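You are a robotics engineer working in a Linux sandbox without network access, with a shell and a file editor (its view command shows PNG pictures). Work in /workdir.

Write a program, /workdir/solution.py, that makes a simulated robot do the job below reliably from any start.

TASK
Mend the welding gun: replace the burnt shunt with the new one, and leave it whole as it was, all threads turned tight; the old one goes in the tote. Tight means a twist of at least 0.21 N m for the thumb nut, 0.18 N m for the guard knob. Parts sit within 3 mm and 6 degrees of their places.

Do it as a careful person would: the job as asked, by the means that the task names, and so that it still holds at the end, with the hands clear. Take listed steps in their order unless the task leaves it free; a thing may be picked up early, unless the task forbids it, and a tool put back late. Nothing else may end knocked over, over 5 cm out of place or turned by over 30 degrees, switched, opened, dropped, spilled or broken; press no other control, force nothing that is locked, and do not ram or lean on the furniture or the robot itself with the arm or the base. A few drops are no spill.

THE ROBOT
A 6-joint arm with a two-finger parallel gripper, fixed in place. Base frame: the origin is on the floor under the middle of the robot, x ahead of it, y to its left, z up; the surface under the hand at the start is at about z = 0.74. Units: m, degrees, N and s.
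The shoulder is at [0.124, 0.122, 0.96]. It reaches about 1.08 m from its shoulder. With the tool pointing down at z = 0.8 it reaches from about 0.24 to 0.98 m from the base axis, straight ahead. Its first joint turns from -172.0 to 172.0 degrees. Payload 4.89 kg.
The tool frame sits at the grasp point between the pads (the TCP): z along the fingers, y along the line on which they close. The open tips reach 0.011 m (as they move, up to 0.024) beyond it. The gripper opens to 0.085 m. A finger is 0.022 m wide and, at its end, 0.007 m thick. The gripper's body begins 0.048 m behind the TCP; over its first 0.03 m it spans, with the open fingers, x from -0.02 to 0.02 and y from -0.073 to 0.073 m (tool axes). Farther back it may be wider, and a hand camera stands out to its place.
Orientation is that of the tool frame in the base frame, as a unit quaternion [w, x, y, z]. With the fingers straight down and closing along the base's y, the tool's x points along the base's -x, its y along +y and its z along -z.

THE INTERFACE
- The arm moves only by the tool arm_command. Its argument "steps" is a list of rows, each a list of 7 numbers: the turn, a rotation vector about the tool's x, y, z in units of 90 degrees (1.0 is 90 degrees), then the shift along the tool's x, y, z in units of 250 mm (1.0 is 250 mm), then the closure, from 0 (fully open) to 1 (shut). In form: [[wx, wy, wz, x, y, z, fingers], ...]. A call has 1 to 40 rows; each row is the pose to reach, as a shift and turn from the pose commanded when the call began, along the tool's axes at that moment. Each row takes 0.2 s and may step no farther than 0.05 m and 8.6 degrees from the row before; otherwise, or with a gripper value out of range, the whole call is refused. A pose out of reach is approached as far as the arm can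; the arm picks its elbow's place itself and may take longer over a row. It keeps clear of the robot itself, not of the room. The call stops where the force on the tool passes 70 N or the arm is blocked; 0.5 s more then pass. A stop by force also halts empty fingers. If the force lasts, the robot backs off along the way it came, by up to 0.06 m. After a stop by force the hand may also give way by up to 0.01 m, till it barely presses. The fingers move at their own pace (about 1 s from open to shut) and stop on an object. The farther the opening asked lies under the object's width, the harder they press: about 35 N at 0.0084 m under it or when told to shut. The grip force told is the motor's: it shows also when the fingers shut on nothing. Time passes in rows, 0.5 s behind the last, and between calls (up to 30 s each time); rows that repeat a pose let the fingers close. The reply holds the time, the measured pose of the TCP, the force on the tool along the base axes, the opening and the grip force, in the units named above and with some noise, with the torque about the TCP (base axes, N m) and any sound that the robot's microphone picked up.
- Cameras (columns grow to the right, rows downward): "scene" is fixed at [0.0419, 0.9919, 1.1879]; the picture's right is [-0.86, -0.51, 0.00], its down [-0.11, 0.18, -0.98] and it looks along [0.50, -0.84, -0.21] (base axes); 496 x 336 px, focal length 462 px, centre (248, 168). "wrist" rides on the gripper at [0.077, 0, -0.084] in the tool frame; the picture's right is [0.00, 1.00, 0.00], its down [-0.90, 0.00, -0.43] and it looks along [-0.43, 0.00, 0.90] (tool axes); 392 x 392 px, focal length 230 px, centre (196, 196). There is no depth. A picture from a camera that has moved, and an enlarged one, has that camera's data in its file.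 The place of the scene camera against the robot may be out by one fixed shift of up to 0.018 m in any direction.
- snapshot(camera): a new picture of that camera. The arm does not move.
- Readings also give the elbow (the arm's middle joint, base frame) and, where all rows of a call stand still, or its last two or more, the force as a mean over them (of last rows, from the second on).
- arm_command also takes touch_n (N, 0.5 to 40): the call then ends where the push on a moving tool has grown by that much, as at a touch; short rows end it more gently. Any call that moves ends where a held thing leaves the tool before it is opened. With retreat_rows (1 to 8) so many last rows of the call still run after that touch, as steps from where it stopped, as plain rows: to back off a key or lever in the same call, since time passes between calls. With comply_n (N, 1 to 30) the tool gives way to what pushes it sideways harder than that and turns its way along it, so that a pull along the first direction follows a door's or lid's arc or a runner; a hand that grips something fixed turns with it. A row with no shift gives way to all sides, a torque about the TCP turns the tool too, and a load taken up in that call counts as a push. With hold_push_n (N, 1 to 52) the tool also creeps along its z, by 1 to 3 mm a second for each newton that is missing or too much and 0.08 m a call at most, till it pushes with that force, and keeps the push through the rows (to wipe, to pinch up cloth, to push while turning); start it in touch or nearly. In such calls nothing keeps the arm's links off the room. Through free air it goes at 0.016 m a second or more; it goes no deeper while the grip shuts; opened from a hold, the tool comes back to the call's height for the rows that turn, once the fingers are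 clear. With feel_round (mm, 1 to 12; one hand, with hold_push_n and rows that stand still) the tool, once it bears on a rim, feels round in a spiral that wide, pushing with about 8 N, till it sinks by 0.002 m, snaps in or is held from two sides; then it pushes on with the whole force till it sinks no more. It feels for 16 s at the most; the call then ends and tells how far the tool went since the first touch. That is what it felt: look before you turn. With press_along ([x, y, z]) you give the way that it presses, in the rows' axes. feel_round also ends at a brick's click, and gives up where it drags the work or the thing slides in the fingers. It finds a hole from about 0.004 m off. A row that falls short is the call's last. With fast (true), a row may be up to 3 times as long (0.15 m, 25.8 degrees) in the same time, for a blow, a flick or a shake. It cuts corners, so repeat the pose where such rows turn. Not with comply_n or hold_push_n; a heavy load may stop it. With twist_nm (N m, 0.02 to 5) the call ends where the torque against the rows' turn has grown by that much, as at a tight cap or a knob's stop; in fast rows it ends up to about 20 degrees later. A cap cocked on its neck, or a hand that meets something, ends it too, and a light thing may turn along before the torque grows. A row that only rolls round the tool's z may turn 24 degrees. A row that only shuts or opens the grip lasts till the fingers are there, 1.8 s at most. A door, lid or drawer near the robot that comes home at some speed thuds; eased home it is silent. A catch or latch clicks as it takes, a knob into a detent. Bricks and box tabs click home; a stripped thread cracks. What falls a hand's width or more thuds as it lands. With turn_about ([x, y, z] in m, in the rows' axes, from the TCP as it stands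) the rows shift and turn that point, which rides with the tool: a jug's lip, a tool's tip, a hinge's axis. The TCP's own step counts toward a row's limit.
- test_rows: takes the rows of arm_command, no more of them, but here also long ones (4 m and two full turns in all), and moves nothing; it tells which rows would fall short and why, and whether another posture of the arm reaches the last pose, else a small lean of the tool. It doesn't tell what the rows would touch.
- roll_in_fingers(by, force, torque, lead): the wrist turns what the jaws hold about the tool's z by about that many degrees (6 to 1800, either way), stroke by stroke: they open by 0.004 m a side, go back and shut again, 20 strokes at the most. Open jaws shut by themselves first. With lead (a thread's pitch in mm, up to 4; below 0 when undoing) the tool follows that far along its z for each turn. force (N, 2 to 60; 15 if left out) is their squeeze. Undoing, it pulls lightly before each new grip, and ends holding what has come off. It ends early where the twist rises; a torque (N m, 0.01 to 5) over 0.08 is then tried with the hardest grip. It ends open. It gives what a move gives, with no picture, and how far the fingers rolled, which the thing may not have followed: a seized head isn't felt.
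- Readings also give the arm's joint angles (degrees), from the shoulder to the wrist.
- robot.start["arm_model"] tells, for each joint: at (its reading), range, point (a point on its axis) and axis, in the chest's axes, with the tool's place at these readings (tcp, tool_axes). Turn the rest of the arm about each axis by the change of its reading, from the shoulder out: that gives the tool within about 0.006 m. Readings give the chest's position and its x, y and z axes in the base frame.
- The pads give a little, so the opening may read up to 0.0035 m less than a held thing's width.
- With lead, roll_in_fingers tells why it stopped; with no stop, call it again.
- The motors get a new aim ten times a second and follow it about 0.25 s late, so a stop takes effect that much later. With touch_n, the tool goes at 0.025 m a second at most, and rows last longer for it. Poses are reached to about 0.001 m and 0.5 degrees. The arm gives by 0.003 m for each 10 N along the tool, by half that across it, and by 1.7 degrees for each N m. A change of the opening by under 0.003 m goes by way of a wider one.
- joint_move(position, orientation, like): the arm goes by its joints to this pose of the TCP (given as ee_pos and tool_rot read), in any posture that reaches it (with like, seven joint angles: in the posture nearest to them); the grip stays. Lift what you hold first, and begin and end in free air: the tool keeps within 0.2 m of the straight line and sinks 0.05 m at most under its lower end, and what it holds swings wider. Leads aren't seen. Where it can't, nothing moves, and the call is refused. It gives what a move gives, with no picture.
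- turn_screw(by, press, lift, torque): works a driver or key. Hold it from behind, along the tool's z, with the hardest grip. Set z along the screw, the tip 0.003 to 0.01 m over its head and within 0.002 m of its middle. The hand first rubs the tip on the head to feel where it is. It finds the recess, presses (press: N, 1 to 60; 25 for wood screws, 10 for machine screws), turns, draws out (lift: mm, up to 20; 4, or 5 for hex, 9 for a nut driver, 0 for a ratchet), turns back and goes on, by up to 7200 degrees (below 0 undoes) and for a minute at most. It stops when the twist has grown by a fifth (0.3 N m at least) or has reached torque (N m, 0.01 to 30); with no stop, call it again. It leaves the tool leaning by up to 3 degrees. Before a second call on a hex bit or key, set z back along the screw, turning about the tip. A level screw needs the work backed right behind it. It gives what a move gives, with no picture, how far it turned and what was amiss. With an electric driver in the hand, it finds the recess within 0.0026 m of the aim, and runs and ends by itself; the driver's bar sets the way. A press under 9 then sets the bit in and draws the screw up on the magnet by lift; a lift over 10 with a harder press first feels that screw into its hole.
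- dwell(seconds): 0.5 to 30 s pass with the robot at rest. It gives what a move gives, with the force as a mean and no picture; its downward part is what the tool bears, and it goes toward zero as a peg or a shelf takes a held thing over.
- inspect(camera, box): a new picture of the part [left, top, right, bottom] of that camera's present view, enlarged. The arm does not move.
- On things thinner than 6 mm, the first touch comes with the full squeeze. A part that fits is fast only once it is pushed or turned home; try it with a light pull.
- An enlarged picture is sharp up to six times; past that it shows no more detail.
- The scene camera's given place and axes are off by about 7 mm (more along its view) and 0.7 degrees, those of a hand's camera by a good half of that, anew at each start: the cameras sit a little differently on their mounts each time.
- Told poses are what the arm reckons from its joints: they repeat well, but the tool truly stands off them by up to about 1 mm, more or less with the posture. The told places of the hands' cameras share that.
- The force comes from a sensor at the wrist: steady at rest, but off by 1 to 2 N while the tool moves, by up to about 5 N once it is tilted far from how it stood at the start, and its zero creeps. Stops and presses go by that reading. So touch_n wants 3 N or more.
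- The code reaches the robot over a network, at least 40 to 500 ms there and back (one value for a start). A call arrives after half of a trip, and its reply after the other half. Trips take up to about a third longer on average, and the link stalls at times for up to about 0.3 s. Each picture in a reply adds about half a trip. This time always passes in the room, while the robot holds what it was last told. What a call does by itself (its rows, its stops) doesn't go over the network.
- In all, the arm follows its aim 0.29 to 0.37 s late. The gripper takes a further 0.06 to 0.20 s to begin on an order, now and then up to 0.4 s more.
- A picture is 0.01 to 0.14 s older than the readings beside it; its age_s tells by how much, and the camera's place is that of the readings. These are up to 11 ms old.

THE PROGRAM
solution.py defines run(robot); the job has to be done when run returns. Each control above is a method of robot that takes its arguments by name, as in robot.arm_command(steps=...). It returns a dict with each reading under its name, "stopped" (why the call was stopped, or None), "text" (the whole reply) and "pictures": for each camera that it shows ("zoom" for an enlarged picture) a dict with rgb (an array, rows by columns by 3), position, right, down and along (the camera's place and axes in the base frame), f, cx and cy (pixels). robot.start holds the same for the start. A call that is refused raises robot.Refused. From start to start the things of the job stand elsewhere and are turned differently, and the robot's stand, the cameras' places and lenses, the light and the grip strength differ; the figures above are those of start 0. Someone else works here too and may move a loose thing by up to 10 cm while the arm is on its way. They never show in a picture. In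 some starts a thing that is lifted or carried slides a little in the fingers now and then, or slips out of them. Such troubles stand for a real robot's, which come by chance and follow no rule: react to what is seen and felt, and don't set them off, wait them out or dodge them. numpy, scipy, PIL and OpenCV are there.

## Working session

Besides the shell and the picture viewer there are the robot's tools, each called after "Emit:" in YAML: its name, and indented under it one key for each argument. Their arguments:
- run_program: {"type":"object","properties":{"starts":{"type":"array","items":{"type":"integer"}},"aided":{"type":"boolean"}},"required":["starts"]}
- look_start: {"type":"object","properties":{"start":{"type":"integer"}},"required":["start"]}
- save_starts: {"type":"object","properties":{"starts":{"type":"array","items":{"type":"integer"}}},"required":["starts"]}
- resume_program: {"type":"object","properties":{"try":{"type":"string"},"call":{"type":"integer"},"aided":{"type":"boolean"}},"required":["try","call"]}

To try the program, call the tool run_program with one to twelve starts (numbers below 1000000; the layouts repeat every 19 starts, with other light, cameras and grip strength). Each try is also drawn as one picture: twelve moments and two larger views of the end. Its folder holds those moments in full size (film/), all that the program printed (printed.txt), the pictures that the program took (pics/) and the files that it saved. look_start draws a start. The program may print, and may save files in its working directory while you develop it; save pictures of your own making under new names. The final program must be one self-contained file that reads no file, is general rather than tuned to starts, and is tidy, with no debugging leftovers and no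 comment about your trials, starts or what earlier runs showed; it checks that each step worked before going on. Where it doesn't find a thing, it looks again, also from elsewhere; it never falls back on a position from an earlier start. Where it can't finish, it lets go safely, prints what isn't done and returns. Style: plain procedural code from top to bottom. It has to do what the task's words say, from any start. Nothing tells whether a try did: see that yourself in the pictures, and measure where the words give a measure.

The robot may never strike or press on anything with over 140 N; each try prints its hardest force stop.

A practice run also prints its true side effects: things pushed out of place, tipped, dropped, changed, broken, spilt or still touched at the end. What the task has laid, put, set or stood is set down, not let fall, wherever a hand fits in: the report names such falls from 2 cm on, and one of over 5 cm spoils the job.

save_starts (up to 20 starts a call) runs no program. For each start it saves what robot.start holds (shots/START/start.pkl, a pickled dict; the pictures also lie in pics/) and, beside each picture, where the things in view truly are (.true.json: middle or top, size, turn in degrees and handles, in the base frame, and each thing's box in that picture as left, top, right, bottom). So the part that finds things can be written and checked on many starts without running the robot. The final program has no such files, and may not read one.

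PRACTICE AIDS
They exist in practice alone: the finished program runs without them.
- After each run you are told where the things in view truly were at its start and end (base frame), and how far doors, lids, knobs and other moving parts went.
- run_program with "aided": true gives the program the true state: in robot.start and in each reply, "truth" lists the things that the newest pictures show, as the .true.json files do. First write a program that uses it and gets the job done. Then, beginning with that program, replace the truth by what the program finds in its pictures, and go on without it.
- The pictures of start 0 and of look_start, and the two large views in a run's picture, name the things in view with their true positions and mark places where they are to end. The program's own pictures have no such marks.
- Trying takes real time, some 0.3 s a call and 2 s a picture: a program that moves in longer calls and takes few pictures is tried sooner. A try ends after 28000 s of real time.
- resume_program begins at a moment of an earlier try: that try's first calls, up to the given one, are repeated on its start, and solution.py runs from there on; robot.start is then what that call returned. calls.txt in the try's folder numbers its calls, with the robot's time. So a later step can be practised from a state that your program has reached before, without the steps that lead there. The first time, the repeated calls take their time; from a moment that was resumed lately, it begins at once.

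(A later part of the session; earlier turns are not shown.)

```bash
cd /workdir; sed -n 720,1200p dev/main.py
```

```text
        error, change = unpack(values)
        return np.concatenate([misfit(view, guard.seat @ change, edges, view.told @ error)
                               for view, edges in zip(views, traced)])

    values = np.zeros(9)
    for reach in (16, 10, 6, 3, 2, 2):
        error, change = unpack(values)
        for view in views:
            view.camera = view.told @ error
        traced = [trace(view, GUARD, guard.seat @ change, reach) for view in views]
        values = least_squares(misfits, values, loss="cauchy", f_scale=reach / 6).x
    if np.sum(abs(misfits(values)) < 0.8) < 0.5 * len(views) * len(GUARD.edges):
        raise Setback("the guard's outline does not fit the pictures")
    now.camera_error, change = unpack(values)
    set_gun(guard.seat @ change @ inv(guard.seat) @ now.gun)
    return views[-2:]


def survey():
    """Find the gun, the new shunt and the tote."""
    find_gun()
    feel_height()
    views = calibrate()
    for part, side in ((now.parts["tote"], -0.3), (now.parts["new shunt"], 0.3)):
        found = [find(view, part, now.gun, 0.55) for view in views]
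        found = [place for place in found if place is not None]
        part.place = found[0] if found else now.gun @ pose(y=side)
        if not found and not seek(part):
            raise Setback(f"the {part.name} is nowhere to be seen")


# ---------------------------------------------------------------- taking and setting down

def shut_on(part):
    """Grip the part; a nut or washer by its flats, since its corners give a poor hold."""
    kind = part.kind
    for remaining in reversed(range(3)):
        set_opening(kind.shut_to)
        width = now.reading["opening"]
        fits = abs(width - kind.width) < 0.005
        if fits and (width < kind.flats or not remaining):
            return
        set_opening(open_width(kind))
        if not fits:
            raise Setback(f"the fingers shut to {1000 * width:.0f} mm, which is not the {part.name}")
        roll(15 if now.reading["joint angles"][6] > -100 else -15, 0.0)


def take_hold(part):
    now.held, now.hold, now.grip, part.on_gun = part, part.kind.hold, now.reading["opening"], False


def comes_free(part):
    """Try to lift the held part off its stud; where it is fast, ease back and let go."""
    start = now.tool
    if not move(raised(start, part.kind.pin + 0.004), step=0.002, touch_n=6 if part.kind.pitch else 15):
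        return True
    move(start)
    leave_on_gun(part)
    return False


def leave_on_gun(part):
    release()
    part.on_gun, part.place = True, raised(part.seat, part.gap)


def release():
    part, now.held = now.held, None
    part.place = pose(*(now.tool @ now.hold)[:3, 3], heading(now.tool @ now.hold))
    set_opening(open_width(part.kind))


def hover_height(kind):
    """How far above the grasp the fingertips are clear of the part."""
    return kind.size[2] + FINGER_REACH - kind.hold[2, 3] + 0.008


def lay_flat(part, point):
    """Fetch a small part that stands on edge or leans at this point, and push it over on the open bench."""
    kind = part.kind
    spot = free_spot(part)
    grasp = hand_pose(part, pose(*point[:2], max(now.gun[2, 3], point[2] - 0.025), now.work_yaw), kind.hold)
    set_opening(open_width(kind))
    travel(raised(grasp, 0.05))
    lower(grasp)
    now.blocked.append(now.tool)        # should this fail, the hand will come another way round
    if now.tool[2, 3] - FINGER_REACH > point[2] + 0.002:
        raise Setback(f"the fingers met something beside the {part.name}")
    move(raised(now.tool, 0.002))
    set_opening(0.0)
    if not 0.7 * kind.top < now.reading["opening"] < kind.width + 0.004:
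        set_opening(open_width(kind))
        raise Setback(f"the fingers did not get hold of the {part.name}")
    take_hold(part)
    go(raised(now.tool, 0.03), step=0.002, touch_n=10)
    set_down(part, spot)
    if now.grip > 0.7 * kind.width:     # it was held across its rim, so its faces look along the fingers' edges
        roll(90 if now.reading["joint angles"][6] > 0 else -90, 0.0)
    pushing = raised(now.tool, now.gun[2, 3] + 0.017 + FINGER_REACH - now.tool[2, 3])
    move(pushing)
    move(pushing @ pose(y=0.035), step=0.005, touch_n=8)
    rise()


def recover(part):
    """Find a part that has been dropped or moved."""
    points = []
    if part.kind.is_round:
        points = changes(now.before, overview())
        if any(lies_flat(part, point) for point in points + [now.picked_from]):
            return
    if seek(part):
        return
    points = [point for point in points if norm(point[:2] - part.seat[:2, 3]) > 0.015]
    if points:
        lay_flat(part, max(points, key=lambda point: norm(point - now.picked_from) > 0.012))
    if not (points and seek(part)):
        raise Setback(f"the {part.name} is nowhere to be seen")


def approach(part):
    """Bring the open fingers just above the part and measure where it is; give the pose of the grasp."""
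    kind = part.kind
    for _ in range(TRIES):
        just_found = part.lost
        if part.lost:
            recover(part)
            part.lost = False
        hover = raised(hand_pose(part, part.place, kind.hold), hover_height(kind))
        if abs(now.reading["opening"] - open_width(kind)) > 0.003:
            rise()
            set_opening(open_width(kind))
        travel(hover)
        place = look_closely(part, part.place, 0.012 if kind.is_round or part.on_gun else 0.1)
        if place is None and part.on_gun:
            raise Setback(f"the {part.name} is not seen on the gun")
        if place is None and not just_found:
            part.lost = True
            continue
        part.place = part.place if place is None else place
        grasp = hand_pose(part, part.place, kind.hold)
        if apart(grasp, hover) < 0.015 and abs(wrap(heading(grasp) - heading(hover))) < 20:
            go(raised(grasp, hover_height(kind)))
            return grasp
    raise Setback(f"the {part.name} does not stay in one place")


def reach_down(part, grasp):
    if lower(grasp) and now.tool[2, 3] > grasp[2, 3] + 0.002:
        now.blocked.append(now.tool)
        raise Setback(f"the fingers met something beside the {part.name}")


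def new_grip(axis, wrist):
    """Turn the open hand by whole facets to about this wrist angle, with the TCP at the place `axis`."""
    roll(FACET * round((now.reading["joint angles"][6] - wrist) / FACET), axis[2, 3] - now.tool[2, 3])
    if apart(now.tool, axis) > 0.0008 or tilt(now.tool) > 0.8:
        move(pointing_down(*axis[:3, 3], heading(now.tool)))


def stroke(part, direction):
    """One swing of the wrist on a thread, upward (1) or downward (-1); tell whether the twist stopped it."""
    kind = part.kind
    new_grip(raised(part.seat @ inv(kind.hold), part.gap), direction * SWING)
    shut_on(part)
    turn = now.reading["joint angles"][6] + direction * SWING
    part.gap = min(part.gap + kind.pitch * turn / 360, kind.thread)
    part.place = raised(part.seat, part.gap)
    return roll(turn, kind.pitch * turn / 360, twist_nm=0.3 if direction < 0 else 2.0)


def unscrew(part):
    """Undo it stroke by stroke; near the thread's end, try after each whether it comes away."""
    kind = part.kind
    for _ in range(15):
        stroke(part, 1)
        if part.gap < kind.thread - kind.pitch / 2:
            set_opening(open_width(kind))
            continue
        take_hold(part)
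        if comes_free(part):
            return
    raise Setback(f"the {part.name} does not come off its thread")


def record_stud(part):
    """A nut or the knob shows exactly where its stud is, and so where the parts under it belong."""
    for other in now.parts.values():
        if other.kind.is_round and other.offset[:2] == part.offset[:2]:
            other.seat = pose(*part.place[:2, 3], other.seat[2, 3], now.work_yaw)
    front, rear = (now.parts[name].seat[:3, 3] for name in ("front nut", "rear nut"))
    yaw = np.degrees(np.arctan2(*(rear - front)[1::-1]))
    shunt = now.parts["new shunt"]
    shunt.seat = pose(*(front + rear)[:2] / 2, shunt.seat[2, 3], yaw)


def take(part):
    """Get the part into the hand and clear of its stud."""
    if now.held is part:
        return
    if part.kind.is_round and not part.lost:
        now.before, now.picked_from = overview(), apply(part.place, (0, 0, part.kind.top / 2))
    reach_down(part, approach(part))
    on_gun = part.on_gun
    if on_gun and part.kind.pitch:
        record_stud(part)
        unscrew(part)
    else:
        shut_on(part)
        take_hold(part)
        if on_gun and not comes_free(part):
            raise Setback(f"the {part.name} sticks on its studs")


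def foot_height(place):
    """How far the held part's underside is above this place."""
    return (now.tool @ now.hold)[2, 3] - place[2, 3]


def set_down(part, place):
    """Lower the held part till it bears, and let go only if that is at about the place's height."""
    goal = hand_pose(part, place, now.hold)
    sag = 0.01 + 0.12 * part.kind.size[0]       # how much lower it may hang if it has slid
    travel(raised(goal, sag + 0.005))
    if not lower(raised(goal, -0.008)) or foot_height(place) > sag:
        now.blocked.append(now.tool)
        raise Setback(f"the {part.name} found no level place to stand")
    release()
    part.place[2, 3] = place[2, 3]


def park(part):
    """Lay the part aside; the rear washer has its shortest way to the transformer's top."""
    spot = pose(*apply(now.gun, SHELF), now.work_yaw)
    if part.name != "rear washer" or any(apart(spot, tool) < 0.03 for tool in now.blocked):
        spot = free_spot(part)
    take(part)
    set_down(part, spot)
    rise()


def discard(part):
    """Lay the part in the tote, which is looked at again from just above its rim."""
    tote = now.parts["tote"]
    take(part)
    now.aside = tote.name
    for _ in range(TRIES):
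        travel(raised(hand_pose(part, tote.place, now.hold), TOTE.top + 0.025))
        place = look_closely(tote, tote.place, 0.12)
        if place is None:
            seek(tote)
            continue
        moved, tote.place = apart(place, tote.place), place
        if moved < 0.008:
            set_down(part, raised(place, TOTE_FLOOR))
            rise()
            break
    now.aside = None
    if now.held is part:
        raise Setback("the tote does not stay in one place")
    place = look_closely(part, part.place, 0.03)
    if place is None or apart(place, tote.place) > 0.04:
        raise Setback(f"the {part.name} is not seen in the tote")


# ---------------------------------------------------------------- putting together

def measure_hold(part):
    """See how the part sits in the fingers; where it has not slid, only its sideways place is in doubt."""
    usual = now.tool @ part.kind.hold
    place = look_closely(part, now.tool @ now.hold, 0.012, (0.002, -0.001, -0.004, -0.007, -0.01))
    if place is None or tilt(place @ inv(usual)) > 8:
        raise Setback(f"the {part.name} does not sit well in the fingers")
    if part.kind.is_round and tilt(place @ inv(usual)) < 3.5 and abs(place[2, 3] - usual[2, 3]) < 0.002:
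        level = look_closely(part, usual, 0.012)
        place = place if level is None else level
    now.hold = inv(now.tool) @ place


def slip_on(part):
    """Lower the held part over its stud, as far as its seat or the start of its thread."""
    kind = part.kind
    rest = raised(part.seat, kind.thread if kind.pitch else 0.0)
    margin = 0.002 if kind.pitch else 0.003
    for _ in range(3):
        travel(raised(hand_pose(part, part.seat, now.hold), kind.pin + 0.008 + 0.04 * kind.size[0]))
        measure_hold(part)
        goal = hand_pose(part, rest, now.hold)
        go(raised(goal, part.seat[2, 3] + kind.pin + 0.005 - rest[2, 3]))
        lower(raised(goal, -0.005))
        if foot_height(rest) > margin:
            command([[0] * 6] * 5, hold_push_n=8, feel_round=4)
            if foot_height(rest) > margin:
                move(raised(now.tool, 0.002))
                lower(raised(now.tool, -foot_height(rest) - 0.005))
        if abs(foot_height(rest)) <= margin:
            return
        go(raised(now.tool, kind.pin + 0.014 - foot_height(part.seat)), step=0.004)
    raise Setback(f"the {part.name} does not go onto its stud")


def start_thread(part):
    """Turn the held part back and then on under a light push, and try it with a light pull."""
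    for wrist in (-SWING, SWING):
        axis = pose(*(now.tool @ now.hold)[:3, 3])
        goal = axis @ pose(yaw=now.reading["joint angles"][6] - wrist) @ inv(axis) @ now.tool
        move(goal, pivot=now.hold[:3, 3], hold_push_n=5)
    part.gap = part.kind.thread - part.kind.pitch * 2 * SWING / 360
    if comes_free(part):
        raise Setback(f"the {part.name} did not take on its thread")


def tighten(part):
    """Run it down by quick strokes; the last turns are made by feel, till the twist is reached twice over."""
    kind = part.kind
    seated = part.seat @ inv(kind.hold)
    while part.gap > 1.5 * kind.pitch:
        stopped = stroke(part, -1)
        set_opening(open_width(kind))
        if stopped:
            break
    reached = 0
    for _ in range(12):
        new_grip(raised(seated, min(part.gap, kind.pitch) / 2), 0)
        reading = note(now.robot.roll_in_fingers(by=720, force=20, torque=kind.torque, lead=1000 * kind.pitch))
        set_opening(open_width(kind))
        reached = reached + 1 if "rose to the torque" in reading["text"] else 0
        if reached == 2:
            part.gap = 0.0
            return
    raise Setback(f"the {part.name} does not get tight")


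def check_seat(part):
    """Look whether the part sits where it belongs."""
    kind = part.kind
    go(raised(now.tool, hover_height(kind)))
    travel(raised(hand_pose(part, part.seat, kind.hold), hover_height(kind)))
    place = look_closely(part, part.seat, 0.006, (0.0, 0.003))
    if place is None or norm(place[:3, 3] - part.seat[:3, 3]) > 0.003 or tilt(place) > 5:
        raise Setback(f"the {part.name} is not seen on its seat")
    part.place = part.seat


def fit(part):
    kind = part.kind
    if now.held is part:
        park(part)
    if not part.on_gun:
        take(part)
        slip_on(part)
        if kind.pitch:
            start_thread(part)
        else:
            leave_on_gun(part)
    elif kind.pitch:
        reach_down(part, approach(part))
    if kind.pitch:
        tighten(part)
    check_seat(part)


# ---------------------------------------------------------------- the job

def persist(action, *arguments):
    """Carry out one step, beginning anew from above after a setback."""
    for attempt in range(TRIES):
        try:
            if attempt and now.gun is not None:
                rise()
            return action(*arguments)
        except Setback as why:
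            if attempt == TRIES - 1:
                raise
            print(f"Trying again: {why}.")


def withdraw():
    """Set down whatever is held and take the hand up and away from the gun."""
    if now.held is not None:
        persist(park, now.held)
    rise()
    travel(pointing_down(*apply(now.gun, (-0.05, 0, 0.3)), now.work_yaw))


def run(robot):
    start = robot.start
    now.robot, now.closure, now.held, now.gun, now.aside, now.blocked = robot, 0.0, None, None, None, []
    note(start)
    now.shoulder = np.add(start["chest position"], start["arm_model"]["point"][0])
    now.lens = make_view(start["pictures"]["wrist"])
    now.mount, now.camera_error = inv(now.tool) @ now.lens.told, np.eye(4)
    now.parts = {name: Record(name=name, kind=kind, offset=offset, place=None, gap=0.0, lost=False,
                              on_gun=name not in ("new shunt", "tote"))
                 for name, kind, offset in PARTS}

    fasteners = ["knob", "guard", "front nut", "rear nut", "front washer", "rear washer"]
    steps = [("find the gun, the tote and the new shunt", survey)]
    steps += [(f"take off the {name}", park, now.parts[name]) for name in fasteners]
    steps += [("lay the burnt shunt in the tote", discard, now.parts["burnt shunt"])]
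    steps += [(f"fit the {name}", fit, now.parts[name]) for name in ["new shunt", *reversed(fasteners)]]
    try:
        while steps:
            persist(*steps[0][1:])
            print(f"Done: {steps.pop(0)[0]}.")
    except (Setback, robot.Refused) as why:
        print(f"Stopped: {why}. Not done: {'; '.join(step[0] for step in steps)}.")
    try:
        if now.gun is not None:
            withdraw()
    except (Setback, robot.Refused) as why:
        print(f"The hand could not be taken clear: {why}.")
```

```bash
cd /workdir/dev; cat ed.py; echo ------; cat harness.py; echo ------; cat resume.py; echo ------; cat exp4.py; echo ------; cat off.py; echo -----; cat build.sh; echo ----; cat parktest.py; echo; cat show.py
```

```text
class Ed:
    def __init__(self, path='main.py'):
        self.path = path; self.s = open(path).read()
    def rep(self, old, new):
        assert self.s.count(old) == 1, (self.s.count(old), old)
        self.s = self.s.replace(old, new)
    def func(self, name, new):
        import re
        m = re.search(r'^def ' + name + r'\(.*?(?=^\S|\Z)', self.s, re.S | re.M) if False else None
        i = self.s.index('\ndef ' + name + '(') + 1
        j = self.s.find('\n\n\n', i)
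        j = len(self.s) if j < 0 else j + 1
        self.s = self.s[:i] + new.lstrip('\n') + (self.s[j:] if new.strip() else self.s[j + 2:])
    def save(self):
        open(self.path, 'w').write(self.s)
------


# ================= development harness (never part of the final file) =================
import pickle as _pk
_LOG = []
import builtins as _bi
_F = open("log.txt", "w")
def print(*a):
    _bi.print(*a, file=_F, flush=True)
    if not str(a[0]).startswith(("   ", "Done")): _bi.print(*a)
class _Proxy:
    def __init__(self, robot):
        self._r = robot; self.start = robot.start; self.Refused = robot.Refused; self.truth = robot.start.get("truth"); self.n = 0
    def __getattr__(self, name):
        f = getattr(self._r, name)
        def call(**kw):
            r = f(**kw); self.n += 1
            if r.get("truth"): self.truth = r["truth"]
            if "ee_pos" in r:
                o = {k: v for k, v in kw.items() if k != "steps"}
                extra = [l for l in r["text"].split("\n") if not l.startswith(("time_s", "ee_pos", "tool_rot", "force", "mean force", "wrist_t", "opening", "grip_f", "joint", "elbow", "chest"))]
                q = r["tool_rot"]; R = Rotation.from_quat([*q[1:], q[0]]).as_matrix()
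                print(f"   #{self.n} t{r['time_s']:.0f} {name[:4]}{len(kw.get('steps', []))} {o or ''} p{r['ee_pos']} h{heading(R):.1f} tl{tilt(R):.1f} j7 {r['joint angles'][6]} F{r.get('mean force', r['force'])} Tz{r['wrist_torque'][2]} o{r['opening']}", " | ".join(extra).replace("the force on the tool changed by as much as was asked","TOUCH").replace("; the commanded pose now lies on the row's line, as far along as the tool got","")[:300])
            return r
        return call
def _truth(kind, place):
    key = {id(KNOB): "knob", id(NUT): "nut", id(WASHER): "washer", id(GUARD): "shunt guard", id(NEW_SHUNT): "new shunt", id(BURNT_SHUNT): "burnt", id(TOTE): "tote"}[id(kind)]
    out = []
    for t in now.robot.truth or []:
        if key in t["name"]:
            c = np.array(t.get("centre", t.get("top")), float); c[2] = t["foot_top_z"][0] if "foot_top_z" in t else c[2] - 0.004
            out.append((norm(c - place[:3, 3]), np.round((place[:3, 3] - c) * 1e3, 1).tolist(), round(float(wrap(heading(place) - t["yaw"] - (0 if kind is TOTE else 90), 180)), 1), t.get("tilt")))
    return min(out, key=lambda o: o[0])[1:] if out else None
_refine, _candidates, _hand_view, _run, _calibrate, _measure_hold, _find = refine, candidates, hand_view, run, calibrate, measure_hold, find
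def hand_view(picture, tool, opening):
    view = _hand_view(picture, tool, opening); view.index = len(_LOG)
    _LOG.append(dict(n=now.robot.n, pic=picture, tool=tool, opening=opening, error=now.camera_error, truth=now.robot.truth, fits=[], asks=[]))
    return view
def candidates(view, kind, near, radius, swing):
    c = _candidates(view, kind, near, radius, swing); now.scores.update({id(p): s for s, p in c}); now.keep += c; return c
def refine(view, kind, place, free):
    r = _refine(view, kind, place, free); now.tried.append((now.scores[id(place)], *r)); return r
def find(view, part, near, radius, swing=90, lifts=(0.0,)):
    now.scores, now.tried, now.keep = {}, [], []
    place = _find(view, part, near, radius, swing, lifts)
    name = [k for k, v in globals().items() if v is part.kind and k.isupper()][0]
    _LOG[view.index]["asks"].append((name, near, radius, swing, lifts, place, view.camera, view.seen > 0.5))
    show = [t for t in now.tried if t[1] is place] or now.tried[:1]
    rest = max([min(1, t[0] / max(t[3], .01)) + t[2] for t in now.tried if show and apart(t[1], show[0][1]) > 0.002] + [0])
    for s, p, sup, vis in show:
        _LOG[view.index]["fits"].append((name, p))
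        print(f"   @{view.index} {part.name} {'OK' if place is not None else 'NONE'} r{radius:.3f} free={len(lifts) > 1} score{s:.2f} sup{sup:.2f} vis{vis:.2f} merit{min(1, s / max(vis, .01)) + sup:.2f} next{rest:.2f} at{np.round(p[:3, 3], 4).tolist()} h{heading(p):.1f} tl{tilt(p):.1f} err{_truth(part.kind, p)}")
    if not show: print(f"   @{view.index} {part.name} NONE no candidates")
    return place
def calibrate():
    v = _calibrate(); e = now.camera_error
    print("   CAL", np.round(e[:3, 3] * 1e3, 1), np.round(Rotation.from_matrix(e[:3, :3]).as_rotvec(degrees=True), 2), "gun", np.round(now.gun[:3, 3], 4), round(heading(now.gun), 2), _truth(GUARD, now.parts["guard"].seat))
    return v
def measure_hold(part):
    _measure_hold(part); d = now.hold @ inv(part.kind.hold)
    print("   HOLD", part.name, np.round((now.hold - part.kind.hold)[:3, 3] * 1e3, 1), np.round(Rotation.from_matrix(d[:3, :3]).as_rotvec(degrees=True), 1))
def run(robot):
    try:
        _run(_Proxy(robot))
    finally:
        _pk.dump(_LOG, open("log.pkl", "wb"))
------


def _setup(robot, gun, error):
    """State as after the survey, for resumed experiments."""
    robot = _Proxy(robot)
    start = robot.start
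    now.robot, now.closure, now.held, now.gun, now.aside, now.blocked = robot, 0.0, None, None, None, []
    note(start)
    now.closure = 1 - start["opening"] / FULL_OPENING
    now.shoulder = np.array([0.124, 0.122, 0.96])
    now.lens = make_view(robot.snapshot(camera="wrist")["pictures"]["wrist"])
    now.mount = np.eye(4)
    now.mount[:3, :3] = Rotation.from_matrix(np.column_stack([[0, 1, 0], [-0.903, 0, -0.43], [-0.43, 0, 0.903]])).as_matrix()
    now.mount = inv(now.tool) @ now.lens.told
    now.camera_error = nudge([*np.array(error[:3]) / 1000, *np.radians(error[3:])])
    now.parts = {name: Record(name=name, kind=kind, offset=offset, place=None, gap=0.0, lost=False,
                              on_gun=name not in ("new shunt", "tote")) for name, kind, offset in PARTS}
    set_gun(pose(*gun))


def _loose(name, x, y, yaw=180, z=0.7401):
    part = now.parts[name]
    part.place, part.on_gun = pose(x, y, z, yaw), False
    return part
------

def run(robot):
    _setup(robot, (0.6104, 0.0006, 0.7401, -0.04), [6.4, 1.4, -0.5, 0.27, -0.13, -0.3])
    _loose("new shunt", 0.739, 0.239, -66); _loose("tote", 0.664, -0.392, -84.4); _loose("guard", 0.52, 0.321)
    _loose("knob", 0.422, 0); _loose("front nut", 0.42, -0.119); _loose("rear nut", 0.421, 0.121)
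    _loose("front washer", 0.4204, -0.2397)
    w = now.parts["rear washer"]
    grasp = approach(w)
    lower(grasp)
    set_opening(0.026)
    take_hold(w)
    comes_free(w)
    rise()
    go(pointing_down(0.47, -0.33, now.tool[2, 3], 180))
    go(raised(now.tool, -0.13), step=0.005, touch_n=8)
    lower(raised(now.tool, -0.03))
    release()
    for k in range(8):
        print("=== trial", k)
        try:
            go(pointing_down(*w.place[:2, 3], 0.7401 + 0.0425, 180))
            place = look_closely(w, pose(*w.place[:2, 3], 0.7401), 0.012)
            w.place = place
            go(pointing_down(*place[:2, 3], 0.7401 + 0.0425, 180))
            lower(pointing_down(*place[:2, 3], 0.7401 + 0.0255, 180))
            set_opening(0.0)
            take_hold(w)
            go(raised(now.tool, 0.010), step=0.002)
            for _ in range(2):
                for y in (-0.40, -0.33):
                    go(pointing_down(0.47, y, now.tool[2, 3], 180), step=0.005)
            lower(raised(now.tool, -0.02))
            release()
            print("KEPT")
        except Setback as why:
            print("SETBACK", why)
            set_opening(0.048)
            command([[0] * 6] * 2)
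            move(raised(now.tool, 0.02))
            w.lost = False
            p = look_closely(w, pose(*now.tool[:2, 3], 0.7401), 0.05)
            if p is None: return
            w.place = p
------
# offline helpers
import main as M, numpy as np, cv2, pickle, glob
from main import *
def setup():
    now.camera_error=np.eye(4); now.held=None; now.aside=None; now.blocked=[]; now.shoulder=np.array([.06,0,.96])
    now.parts={name: Record(name=name, kind=kind, offset=offset, place=None, on_gun=True) for name, kind, offset in PARTS}
def T4(p,R):
    T=np.eye(4); T[:3,:3]=R; T[:3,3]=p; return T
def draw(view,kind=None,place=None,sc=1):
    im=view.image.copy(); im[view.seen<0.5]=im[view.seen<0.5]*0.7+[0,60,0]
    im=cv2.resize(np.clip(im,0,255).astype('u1'),None,fx=sc,fy=sc)
    if place is not None:
        xy, outward, wall = kind.edges[:, :2], kind.edges[:, 2:4], kind.edges[:, 4]
        facing = ((apply(inv(place), view.camera[:3, 3])[:2] - xy) * outward).sum(1) > 0
        for x,y in (project(view,apply(place,np.column_stack([xy, kind.top - wall * facing])))+.5)*sc: 
            if 0<=x<im.shape[1] and 0<=y<im.shape[0]: im[int(y),int(x)]=(255,0,255)
    return im
def mont(T,cols,out='/tmp/m.png'):
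    h=max(t.shape[0] for t in T); w=max(t.shape[1] for t in T)
    T=[np.pad(t,((0,h-t.shape[0]),(0,w-t.shape[1]),(0,0))) for t in T]
    while len(T)%cols: T.append(T[0]*0)
    cv2.imwrite(out,np.vstack([np.hstack(T[k:k+cols]) for k in range(0,len(T),cols)])[:,:,::-1])
-----
#!/bin/sh
cd /workdir/dev
if [ "$1" = final ]; then cp main.py ../solution.py; else cat main.py harness.py > ../solution.py; fi
python -m py_compile ../solution.py && rm -rf ../__pycache__
----
from off import *
import json,time
for s in range(19):
    setup()
    st=pickle.load(open(f'/workdir/shots/{s}/start.pkl','rb'))
    now.shoulder=np.add(st["chest position"], st["arm_model"]["point"][0])
    T={}
    for c in ('scene','wrist'):
        j=json.load(open(f'/workdir/shots/{s}/pics/000_{c}.true.json'))
        for t in (j if isinstance(j,list) else j['things']): T[t['name']]=t
    g=T.get('shunt guard')
    set_gun(pose(*g['centre'][:2],0.74,g['yaw']+90))
    P=now.parts
    P['new shunt'].place=pose(*T['new shunt']['centre'][:2],0.74,T['new shunt']['yaw']+90); P['new shunt'].on_gun=False
    t=T.get('tote'); P['tote'].place=pose(*t.get('centre',t.get('top'))[:2],0.74,t['yaw']) if t else now.gun@pose(0.1,-0.35,0,90); P['tote'].on_gun=False
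    out=[]; t0=time.time()
    for n in ["knob", "guard", "front nut", "rear nut", "front washer"]:
        P[n].place=free_spot(P[n]); P[n].on_gun=False; out.append(np.round((inv(now.gun)@P[n].place)[:2,3],2).tolist())
    h=hand_pose(P['new shunt'],P['new shunt'].place,NEW_SHUNT.hold)
    print(s,out,round(time.time()-t0,1),'shunt room',round(clearance(apply(h,hand_points(0.06)),('new shunt',),FIXTURES[1:]),3))

# show.py run cols scale idx...
import sys
from off import *
setup(); run=glob.glob(f'/workdir/runs/{sys.argv[1]}*')[0]; L=pickle.load(open(run+'/log.pkl','rb')); T=[]
idx=[]
for a in sys.argv[4:]:
    idx+= list(range(int(a.split('-')[0]),min(len(L),int(a.split('-')[1])+1))) if '-' in a else [int(a)]
sc=float(sys.argv[3])
for i in idx:
    e=L[i]; now.camera_error=e['error']; v=hand_view(e['pic'],e['tool'],e['opening']); v.seen[:]=1
    im=draw(v,getattr(M,e['fits'][0][0]),e['fits'][0][1],sc) if e['fits'] else draw(v,sc=sc)
    im=im.copy(); cv2.putText(im,f"@{i} #{e['n']}",(3,12),0,0.45,(0,255,0)); T.append(im)
mont(T,int(sys.argv[2]))
```

```bash
cd /workdir; ls runs | tail -20; grep -v "^   #" runs/030_start7/log.txt | tail -60; nproc; free -g
```

```text
017_start0
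018_start0
019_start0
020_start0
021_start0
022_start0
023_start0
024_start0
025_start0
026_start0
027_start0
028_start0
029_start15
029_start18
029_start4
029_start7
030_start0
030_start15
030_start5
030_start7
   @43 tote NONE no candidates
   @44 tote OK r0.384 free=False score0.47 sup0.91 vis0.49 merit1.87 next0.00 at[0.93, 0.4162, 0.7399] h-31.4 tl0.0 err([0.0, -1.8, -0.1], -0.4, None)
   @45 tote NONE no candidates
   @46 tote NONE no candidates
   @47 tote OK r0.384 free=False score0.48 sup0.87 vis0.49 merit1.84 next0.00 at[0.9302, 0.4166, 0.7399] h-31.4 tl0.0 err([0.2, -1.4, -0.1], -0.4, None)
   @48 tote NONE no candidates
   @49 tote NONE no candidates
   @50 tote OK r0.384 free=False score0.48 sup0.89 vis0.49 merit1.86 next0.00 at[0.9298, 0.4163, 0.7399] h-31.4 tl0.0 err([-0.2, -1.7, -0.1], -0.4, None)
   @51 tote NONE no candidates
   @52 tote NONE no candidates
   @53 tote OK r0.384 free=False score0.47 sup0.93 vis0.49 merit1.89 next0.00 at[0.9298, 0.4163, 0.7399] h-31.4 tl0.0 err([-0.2, -1.7, -0.1], -0.4, None)
Trying again: the tote does not stay in one place.
   @54 tote NONE no candidates
   @55 tote NONE no candidates
   @56 tote OK r0.384 free=False score0.43 sup0.84 vis0.49 merit1.72 next0.00 at[0.9298, 0.4163, 0.7399] h-31.4 tl0.0 err([-0.2, -1.7, -0.1], -0.4, None)
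   @57 tote NONE no candidates
   @58 tote NONE no candidates
   @59 tote OK r0.384 free=False score0.45 sup0.91 vis0.48 merit1.84 next0.00 at[0.93, 0.4163, 0.7399] h-31.4 tl0.0 err([0.0, -1.7, -0.1], -0.4, None)
   @60 tote NONE no candidates
   @61 tote NONE no candidates
   @62 tote OK r0.384 free=False score0.47 sup0.89 vis0.48 merit1.87 next0.00 at[0.9299, 0.4166, 0.7399] h-31.4 tl0.0 err([-0.1, -1.4, -0.1], -0.4, None)
   @63 tote NONE no candidates
   @64 tote NONE no candidates
   @65 tote OK r0.384 free=False score0.47 sup0.91 vis0.49 merit1.87 next0.00 at[0.9297, 0.4164, 0.7399] h-31.4 tl0.0 err([-0.3, -1.6, -0.1], -0.4, None)
   @66 tote NONE no candidates
   @67 tote NONE no candidates
   @68 tote OK r0.384 free=False score0.48 sup0.85 vis0.49 merit1.83 next0.00 at[0.9298, 0.4163, 0.7399] h-31.4 tl0.0 err([-0.2, -1.7, -0.1], -0.4, None)
Trying again: the tote does not stay in one place.
   @69 tote NONE no candidates
   @70 tote NONE no candidates
   @71 tote OK r0.384 free=False score0.47 sup0.87 vis0.49 merit1.84 next0.00 at[0.9299, 0.4165, 0.7399] h-31.4 tl0.0 err([-0.1, -1.5, -0.1], -0.4, None)
   @72 tote NONE no candidates
   @73 tote NONE no candidates
   @74 tote OK r0.384 free=False score0.47 sup0.89 vis0.49 merit1.85 next0.00 at[0.9297, 0.4163, 0.7399] h-31.4 tl0.0 err([-0.3, -1.7, -0.1], -0.4, None)
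   @75 tote NONE no candidates
   @76 tote NONE no candidates
   @77 tote OK r0.384 free=False score0.46 sup0.91 vis0.48 merit1.85 next0.00 at[0.9297, 0.4167, 0.7399] h-31.4 tl0.0 err([-0.3, -1.3, -0.1], -0.4, None)
   @78 tote NONE no candidates
   @79 tote NONE no candidates
   @80 tote OK r0.384 free=False score0.47 sup0.89 vis0.49 merit1.85 next0.00 at[0.9297, 0.4162, 0.7399] h-31.4 tl0.0 err([-0.3, -1.8, -0.1], -0.4, None)
   @81 tote NONE no candidates
   @82 tote NONE no candidates
   @83 tote OK r0.384 free=False score0.42 sup0.87 vis0.48 merit1.74 next0.00 at[0.93, 0.4166, 0.7399] h-31.4 tl0.0 err([-0.0, -1.4, -0.1], -0.4, None)
Trying again: the tote does not stay in one place.
   @84 tote NONE no candidates
   @85 tote NONE no candidates
   @86 tote OK r0.384 free=False score0.47 sup0.91 vis0.49 merit1.88 next0.00 at[0.93, 0.4165, 0.7399] h-31.4 tl0.0 err([0.0, -1.5, -0.1], -0.4, None)
   @87 tote NONE no candidates
   @88 tote NONE no candidates
   @89 tote OK r0.384 free=False score0.42 sup0.84 vis0.51 merit1.67 next0.00 at[0.925, 0.4082, 0.7399] h-32.2 tl0.0 err([-5.0, -9.8, -0.1], -1.2, None)
   @90 tote NONE no candidates
   @91 tote NONE no candidates
   @92 tote OK r0.384 free=False score0.42 sup0.87 vis0.48 merit1.75 next0.00 at[0.9296, 0.4166, 0.7399] h-31.4 tl0.0 err([-0.4, -1.4, -0.1], -0.4, None)
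   @93 tote NONE no candidates
   @94 tote NONE no candidates
   @95 tote OK r0.384 free=False score0.47 sup0.87 vis0.48 merit1.85 next0.00 at[0.9296, 0.4165, 0.7399] h-31.4 tl0.0 err([-0.4, -1.5, -0.1], -0.4, None)
   @96 tote NONE no candidates
   @97 tote NONE no candidates
   @98 tote OK r0.384 free=False score0.47 sup0.89 vis0.49 merit1.86 next0.00 at[0.9298, 0.4162, 0.7399] h-31.4 tl0.0 err([-0.2, -1.8, -0.1], -0.4, None)
Stopped: the tote does not stay in one place. Not done: lay the burnt shunt in the tote; fit the new shunt; fit the rear washer; fit the front washer; fit the rear nut; fit the front nut; fit the guard; fit the knob.
2
               total        used        free      shared  buff/cache   available
Mem:               3           0           3           0           0           3
Swap:              0           0           0
```

```bash
cd /workdir/dev; python show.py 030_start7 4 1 24-31; grep -n "@2[0-9] \|@3[01] " ../runs/030_start7/log.txt | cut -c1-220; awk '/@23 /,/@27 /' ../runs/030_start7/log.txt | cut -c1-260 | head -70
```

```text
237:   @22 rear washer OK r0.012 free=False score0.86 sup0.98 vis1.00 merit1.84 next0.92 at[0.583, 0.5845, 0.8159] h-135.0 tl0.0 err([-0.0, 0.5, -0.1], 0.0, 0)
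255:   @23 burnt shunt OK r0.012 free=False score0.68 sup0.77 vis1.00 merit1.45 next0.00 at[0.5375, 0.538, 0.8099] h-135.0 tl0.0 err([0.5, 0.0, -0.1], -0.0, 0)
264:   @24 tote NONE no candidates
269:   @25 tote NONE no candidates
273:   @26 tote OK r0.384 free=False score0.47 sup0.85 vis0.48 merit1.82 next0.00 at[0.9298, 0.4167, 0.7399] h-31.3 tl0.0 err([-0.2, -1.3, -0.1], -0.3, None)
278:   @27 tote NONE no candidates
283:   @28 tote NONE no candidates
287:   @29 tote OK r0.384 free=False score0.41 sup0.85 vis0.48 merit1.70 next0.00 at[0.9299, 0.4165, 0.7399] h-31.4 tl0.0 err([-0.1, -1.5, -0.1], -0.4, None)
292:   @30 tote NONE no candidates
297:   @31 tote NONE no candidates
   @23 burnt shunt OK r0.012 free=False score0.68 sup0.77 vis1.00 merit1.45 next0.00 at[0.5375, 0.538, 0.8099] h-135.0 tl0.0 err([0.5, 0.0, -0.1], -0.0, 0)
   #261 t592 arm_3  p[0.5381, 0.5382, 0.8846] h135.2 tl0.3 j7 82.5 F[-0.17, 1.0, -0.41] Tz0.01 o0.0601 
   #262 t596 arm_21 {'touch_n': 4} p[0.5377, 0.5383, 0.8472] h134.7 tl0.2 j7 82.9 F[0.2, 1.03, -0.37] Tz0.01 o0.0601 
   #263 t598 arm_1  p[0.5374, 0.5381, 0.8473] h134.7 tl0.2 j7 82.9 F[-0.18, 0.68, -0.07] Tz0.01 o0.0441 
   #264 t603 arm_19 {'touch_n': 15} p[0.5374, 0.5382, 0.8787] h134.7 tl0.2 j7 82.9 F[-0.1, 0.7, -4.81] Tz0.02 o0.0441 
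   #265 t605 arm_4  p[0.5372, 0.538, 0.9275] h134.7 tl0.2 j7 82.9 F[-0.13, 0.69, -4.03] Tz-0.01 o0.0441 
   #266 t608 arm_15  p[0.8414, 0.3315, 0.9278] h-121.7 tl0.4 j7 -44.3 F[0.26, 0.8, -4.02] Tz0.02 o0.0441 
   #267 t610 arm_4  p[0.8683, 0.3898, 0.9273] h-121.7 tl0.3 j7 -41.1 F[-0.77, 1.01, -3.15] Tz-0.01 o0.0441 
   #268 t615 arm_21 {'touch_n': 8} p[0.8852, 0.3967, 0.8367] h-121.8 tl0.3 j7 -40.9 F[0.11, 1.07, -4.37] Tz0.02 o0.0441 
   @24 tote NONE no candidates
   #270 t617 arm_5  p[0.8631, 0.3856, 0.9501] h-121.8 tl0.3 j7 -41.1 F[-0.52, 0.88, -3.91] Tz0.0 o0.0441 
   #271 t618 arm_4  p[0.8306, 0.3421, 0.9496] h-121.8 tl0.3 j7 -43.3 F[0.14, 0.92, -4.63] Tz0.01 o0.0441 
   #272 t620 arm_4  p[0.8424, 0.3323, 0.9495] h-134.5 tl0.3 j7 -31.7 F[-0.04, 1.12, -4.31] Tz-0.01 o0.0441 
   #273 t621 arm_3  p[0.8425, 0.3324, 0.9505] h-134.9 tl0.4 j7 -31.0 F[0.05, 0.91, -4.55] Tz0.0 o0.0441 
   @25 tote NONE no candidates
   #275 t624 arm_5  p[0.8409, 0.3314, 1.0601] h-134.9 tl0.4 j7 -31.0 F[-0.85, 0.84, -3.55] Tz0.01 o0.0441 
   #276 t625 arm_4  p[0.8256, 0.369, 1.0602] h-135.0 tl0.2 j7 -28.4 F[0.2, 1.06, -4.19] Tz-0.01 o0.0441 
   #277 t626 arm_3  p[0.8258, 0.3682, 1.0597] h-135.5 tl0.4 j7 -28.0 F[-0.22, 0.8, -4.06] Tz0.0 o0.0441 
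   @26 tote OK r0.384 free=False score0.47 sup0.85 vis0.48 merit1.82 next0.00 at[0.9298, 0.4167, 0.7399] h-31.3 tl0.0 err([-0.2, -1.3, -0.1], -0.3, None)
   #279 t630 arm_4  p[0.843, 0.33, 1.0598] h-121.4 tl0.1 j7 -44.9 F[0.05, 0.66, -4.26] Tz0.01 o0.0441 
   #280 t632 arm_4  p[0.826, 0.3669, 1.0599] h-120.9 tl0.4 j7 -42.5 F[0.03, 1.13, -4.31] Tz0.02 o0.0441 
   #281 t640 arm_40 {'touch_n': 8} p[0.8734, 0.3896, 0.8792] h-121.4 tl0.3 j7 -41.4 F[0.11, 1.13, -4.25] Tz-0.01 o0.0441 
   #282 t643 arm_11 {'touch_n': 8} p[0.8852, 0.3958, 0.8371] h-121.4 tl0.4 j7 -41.4 F[-0.03, 1.19, -4.15] Tz0.02 o0.0441 
   @27 tote NONE no candidates
```

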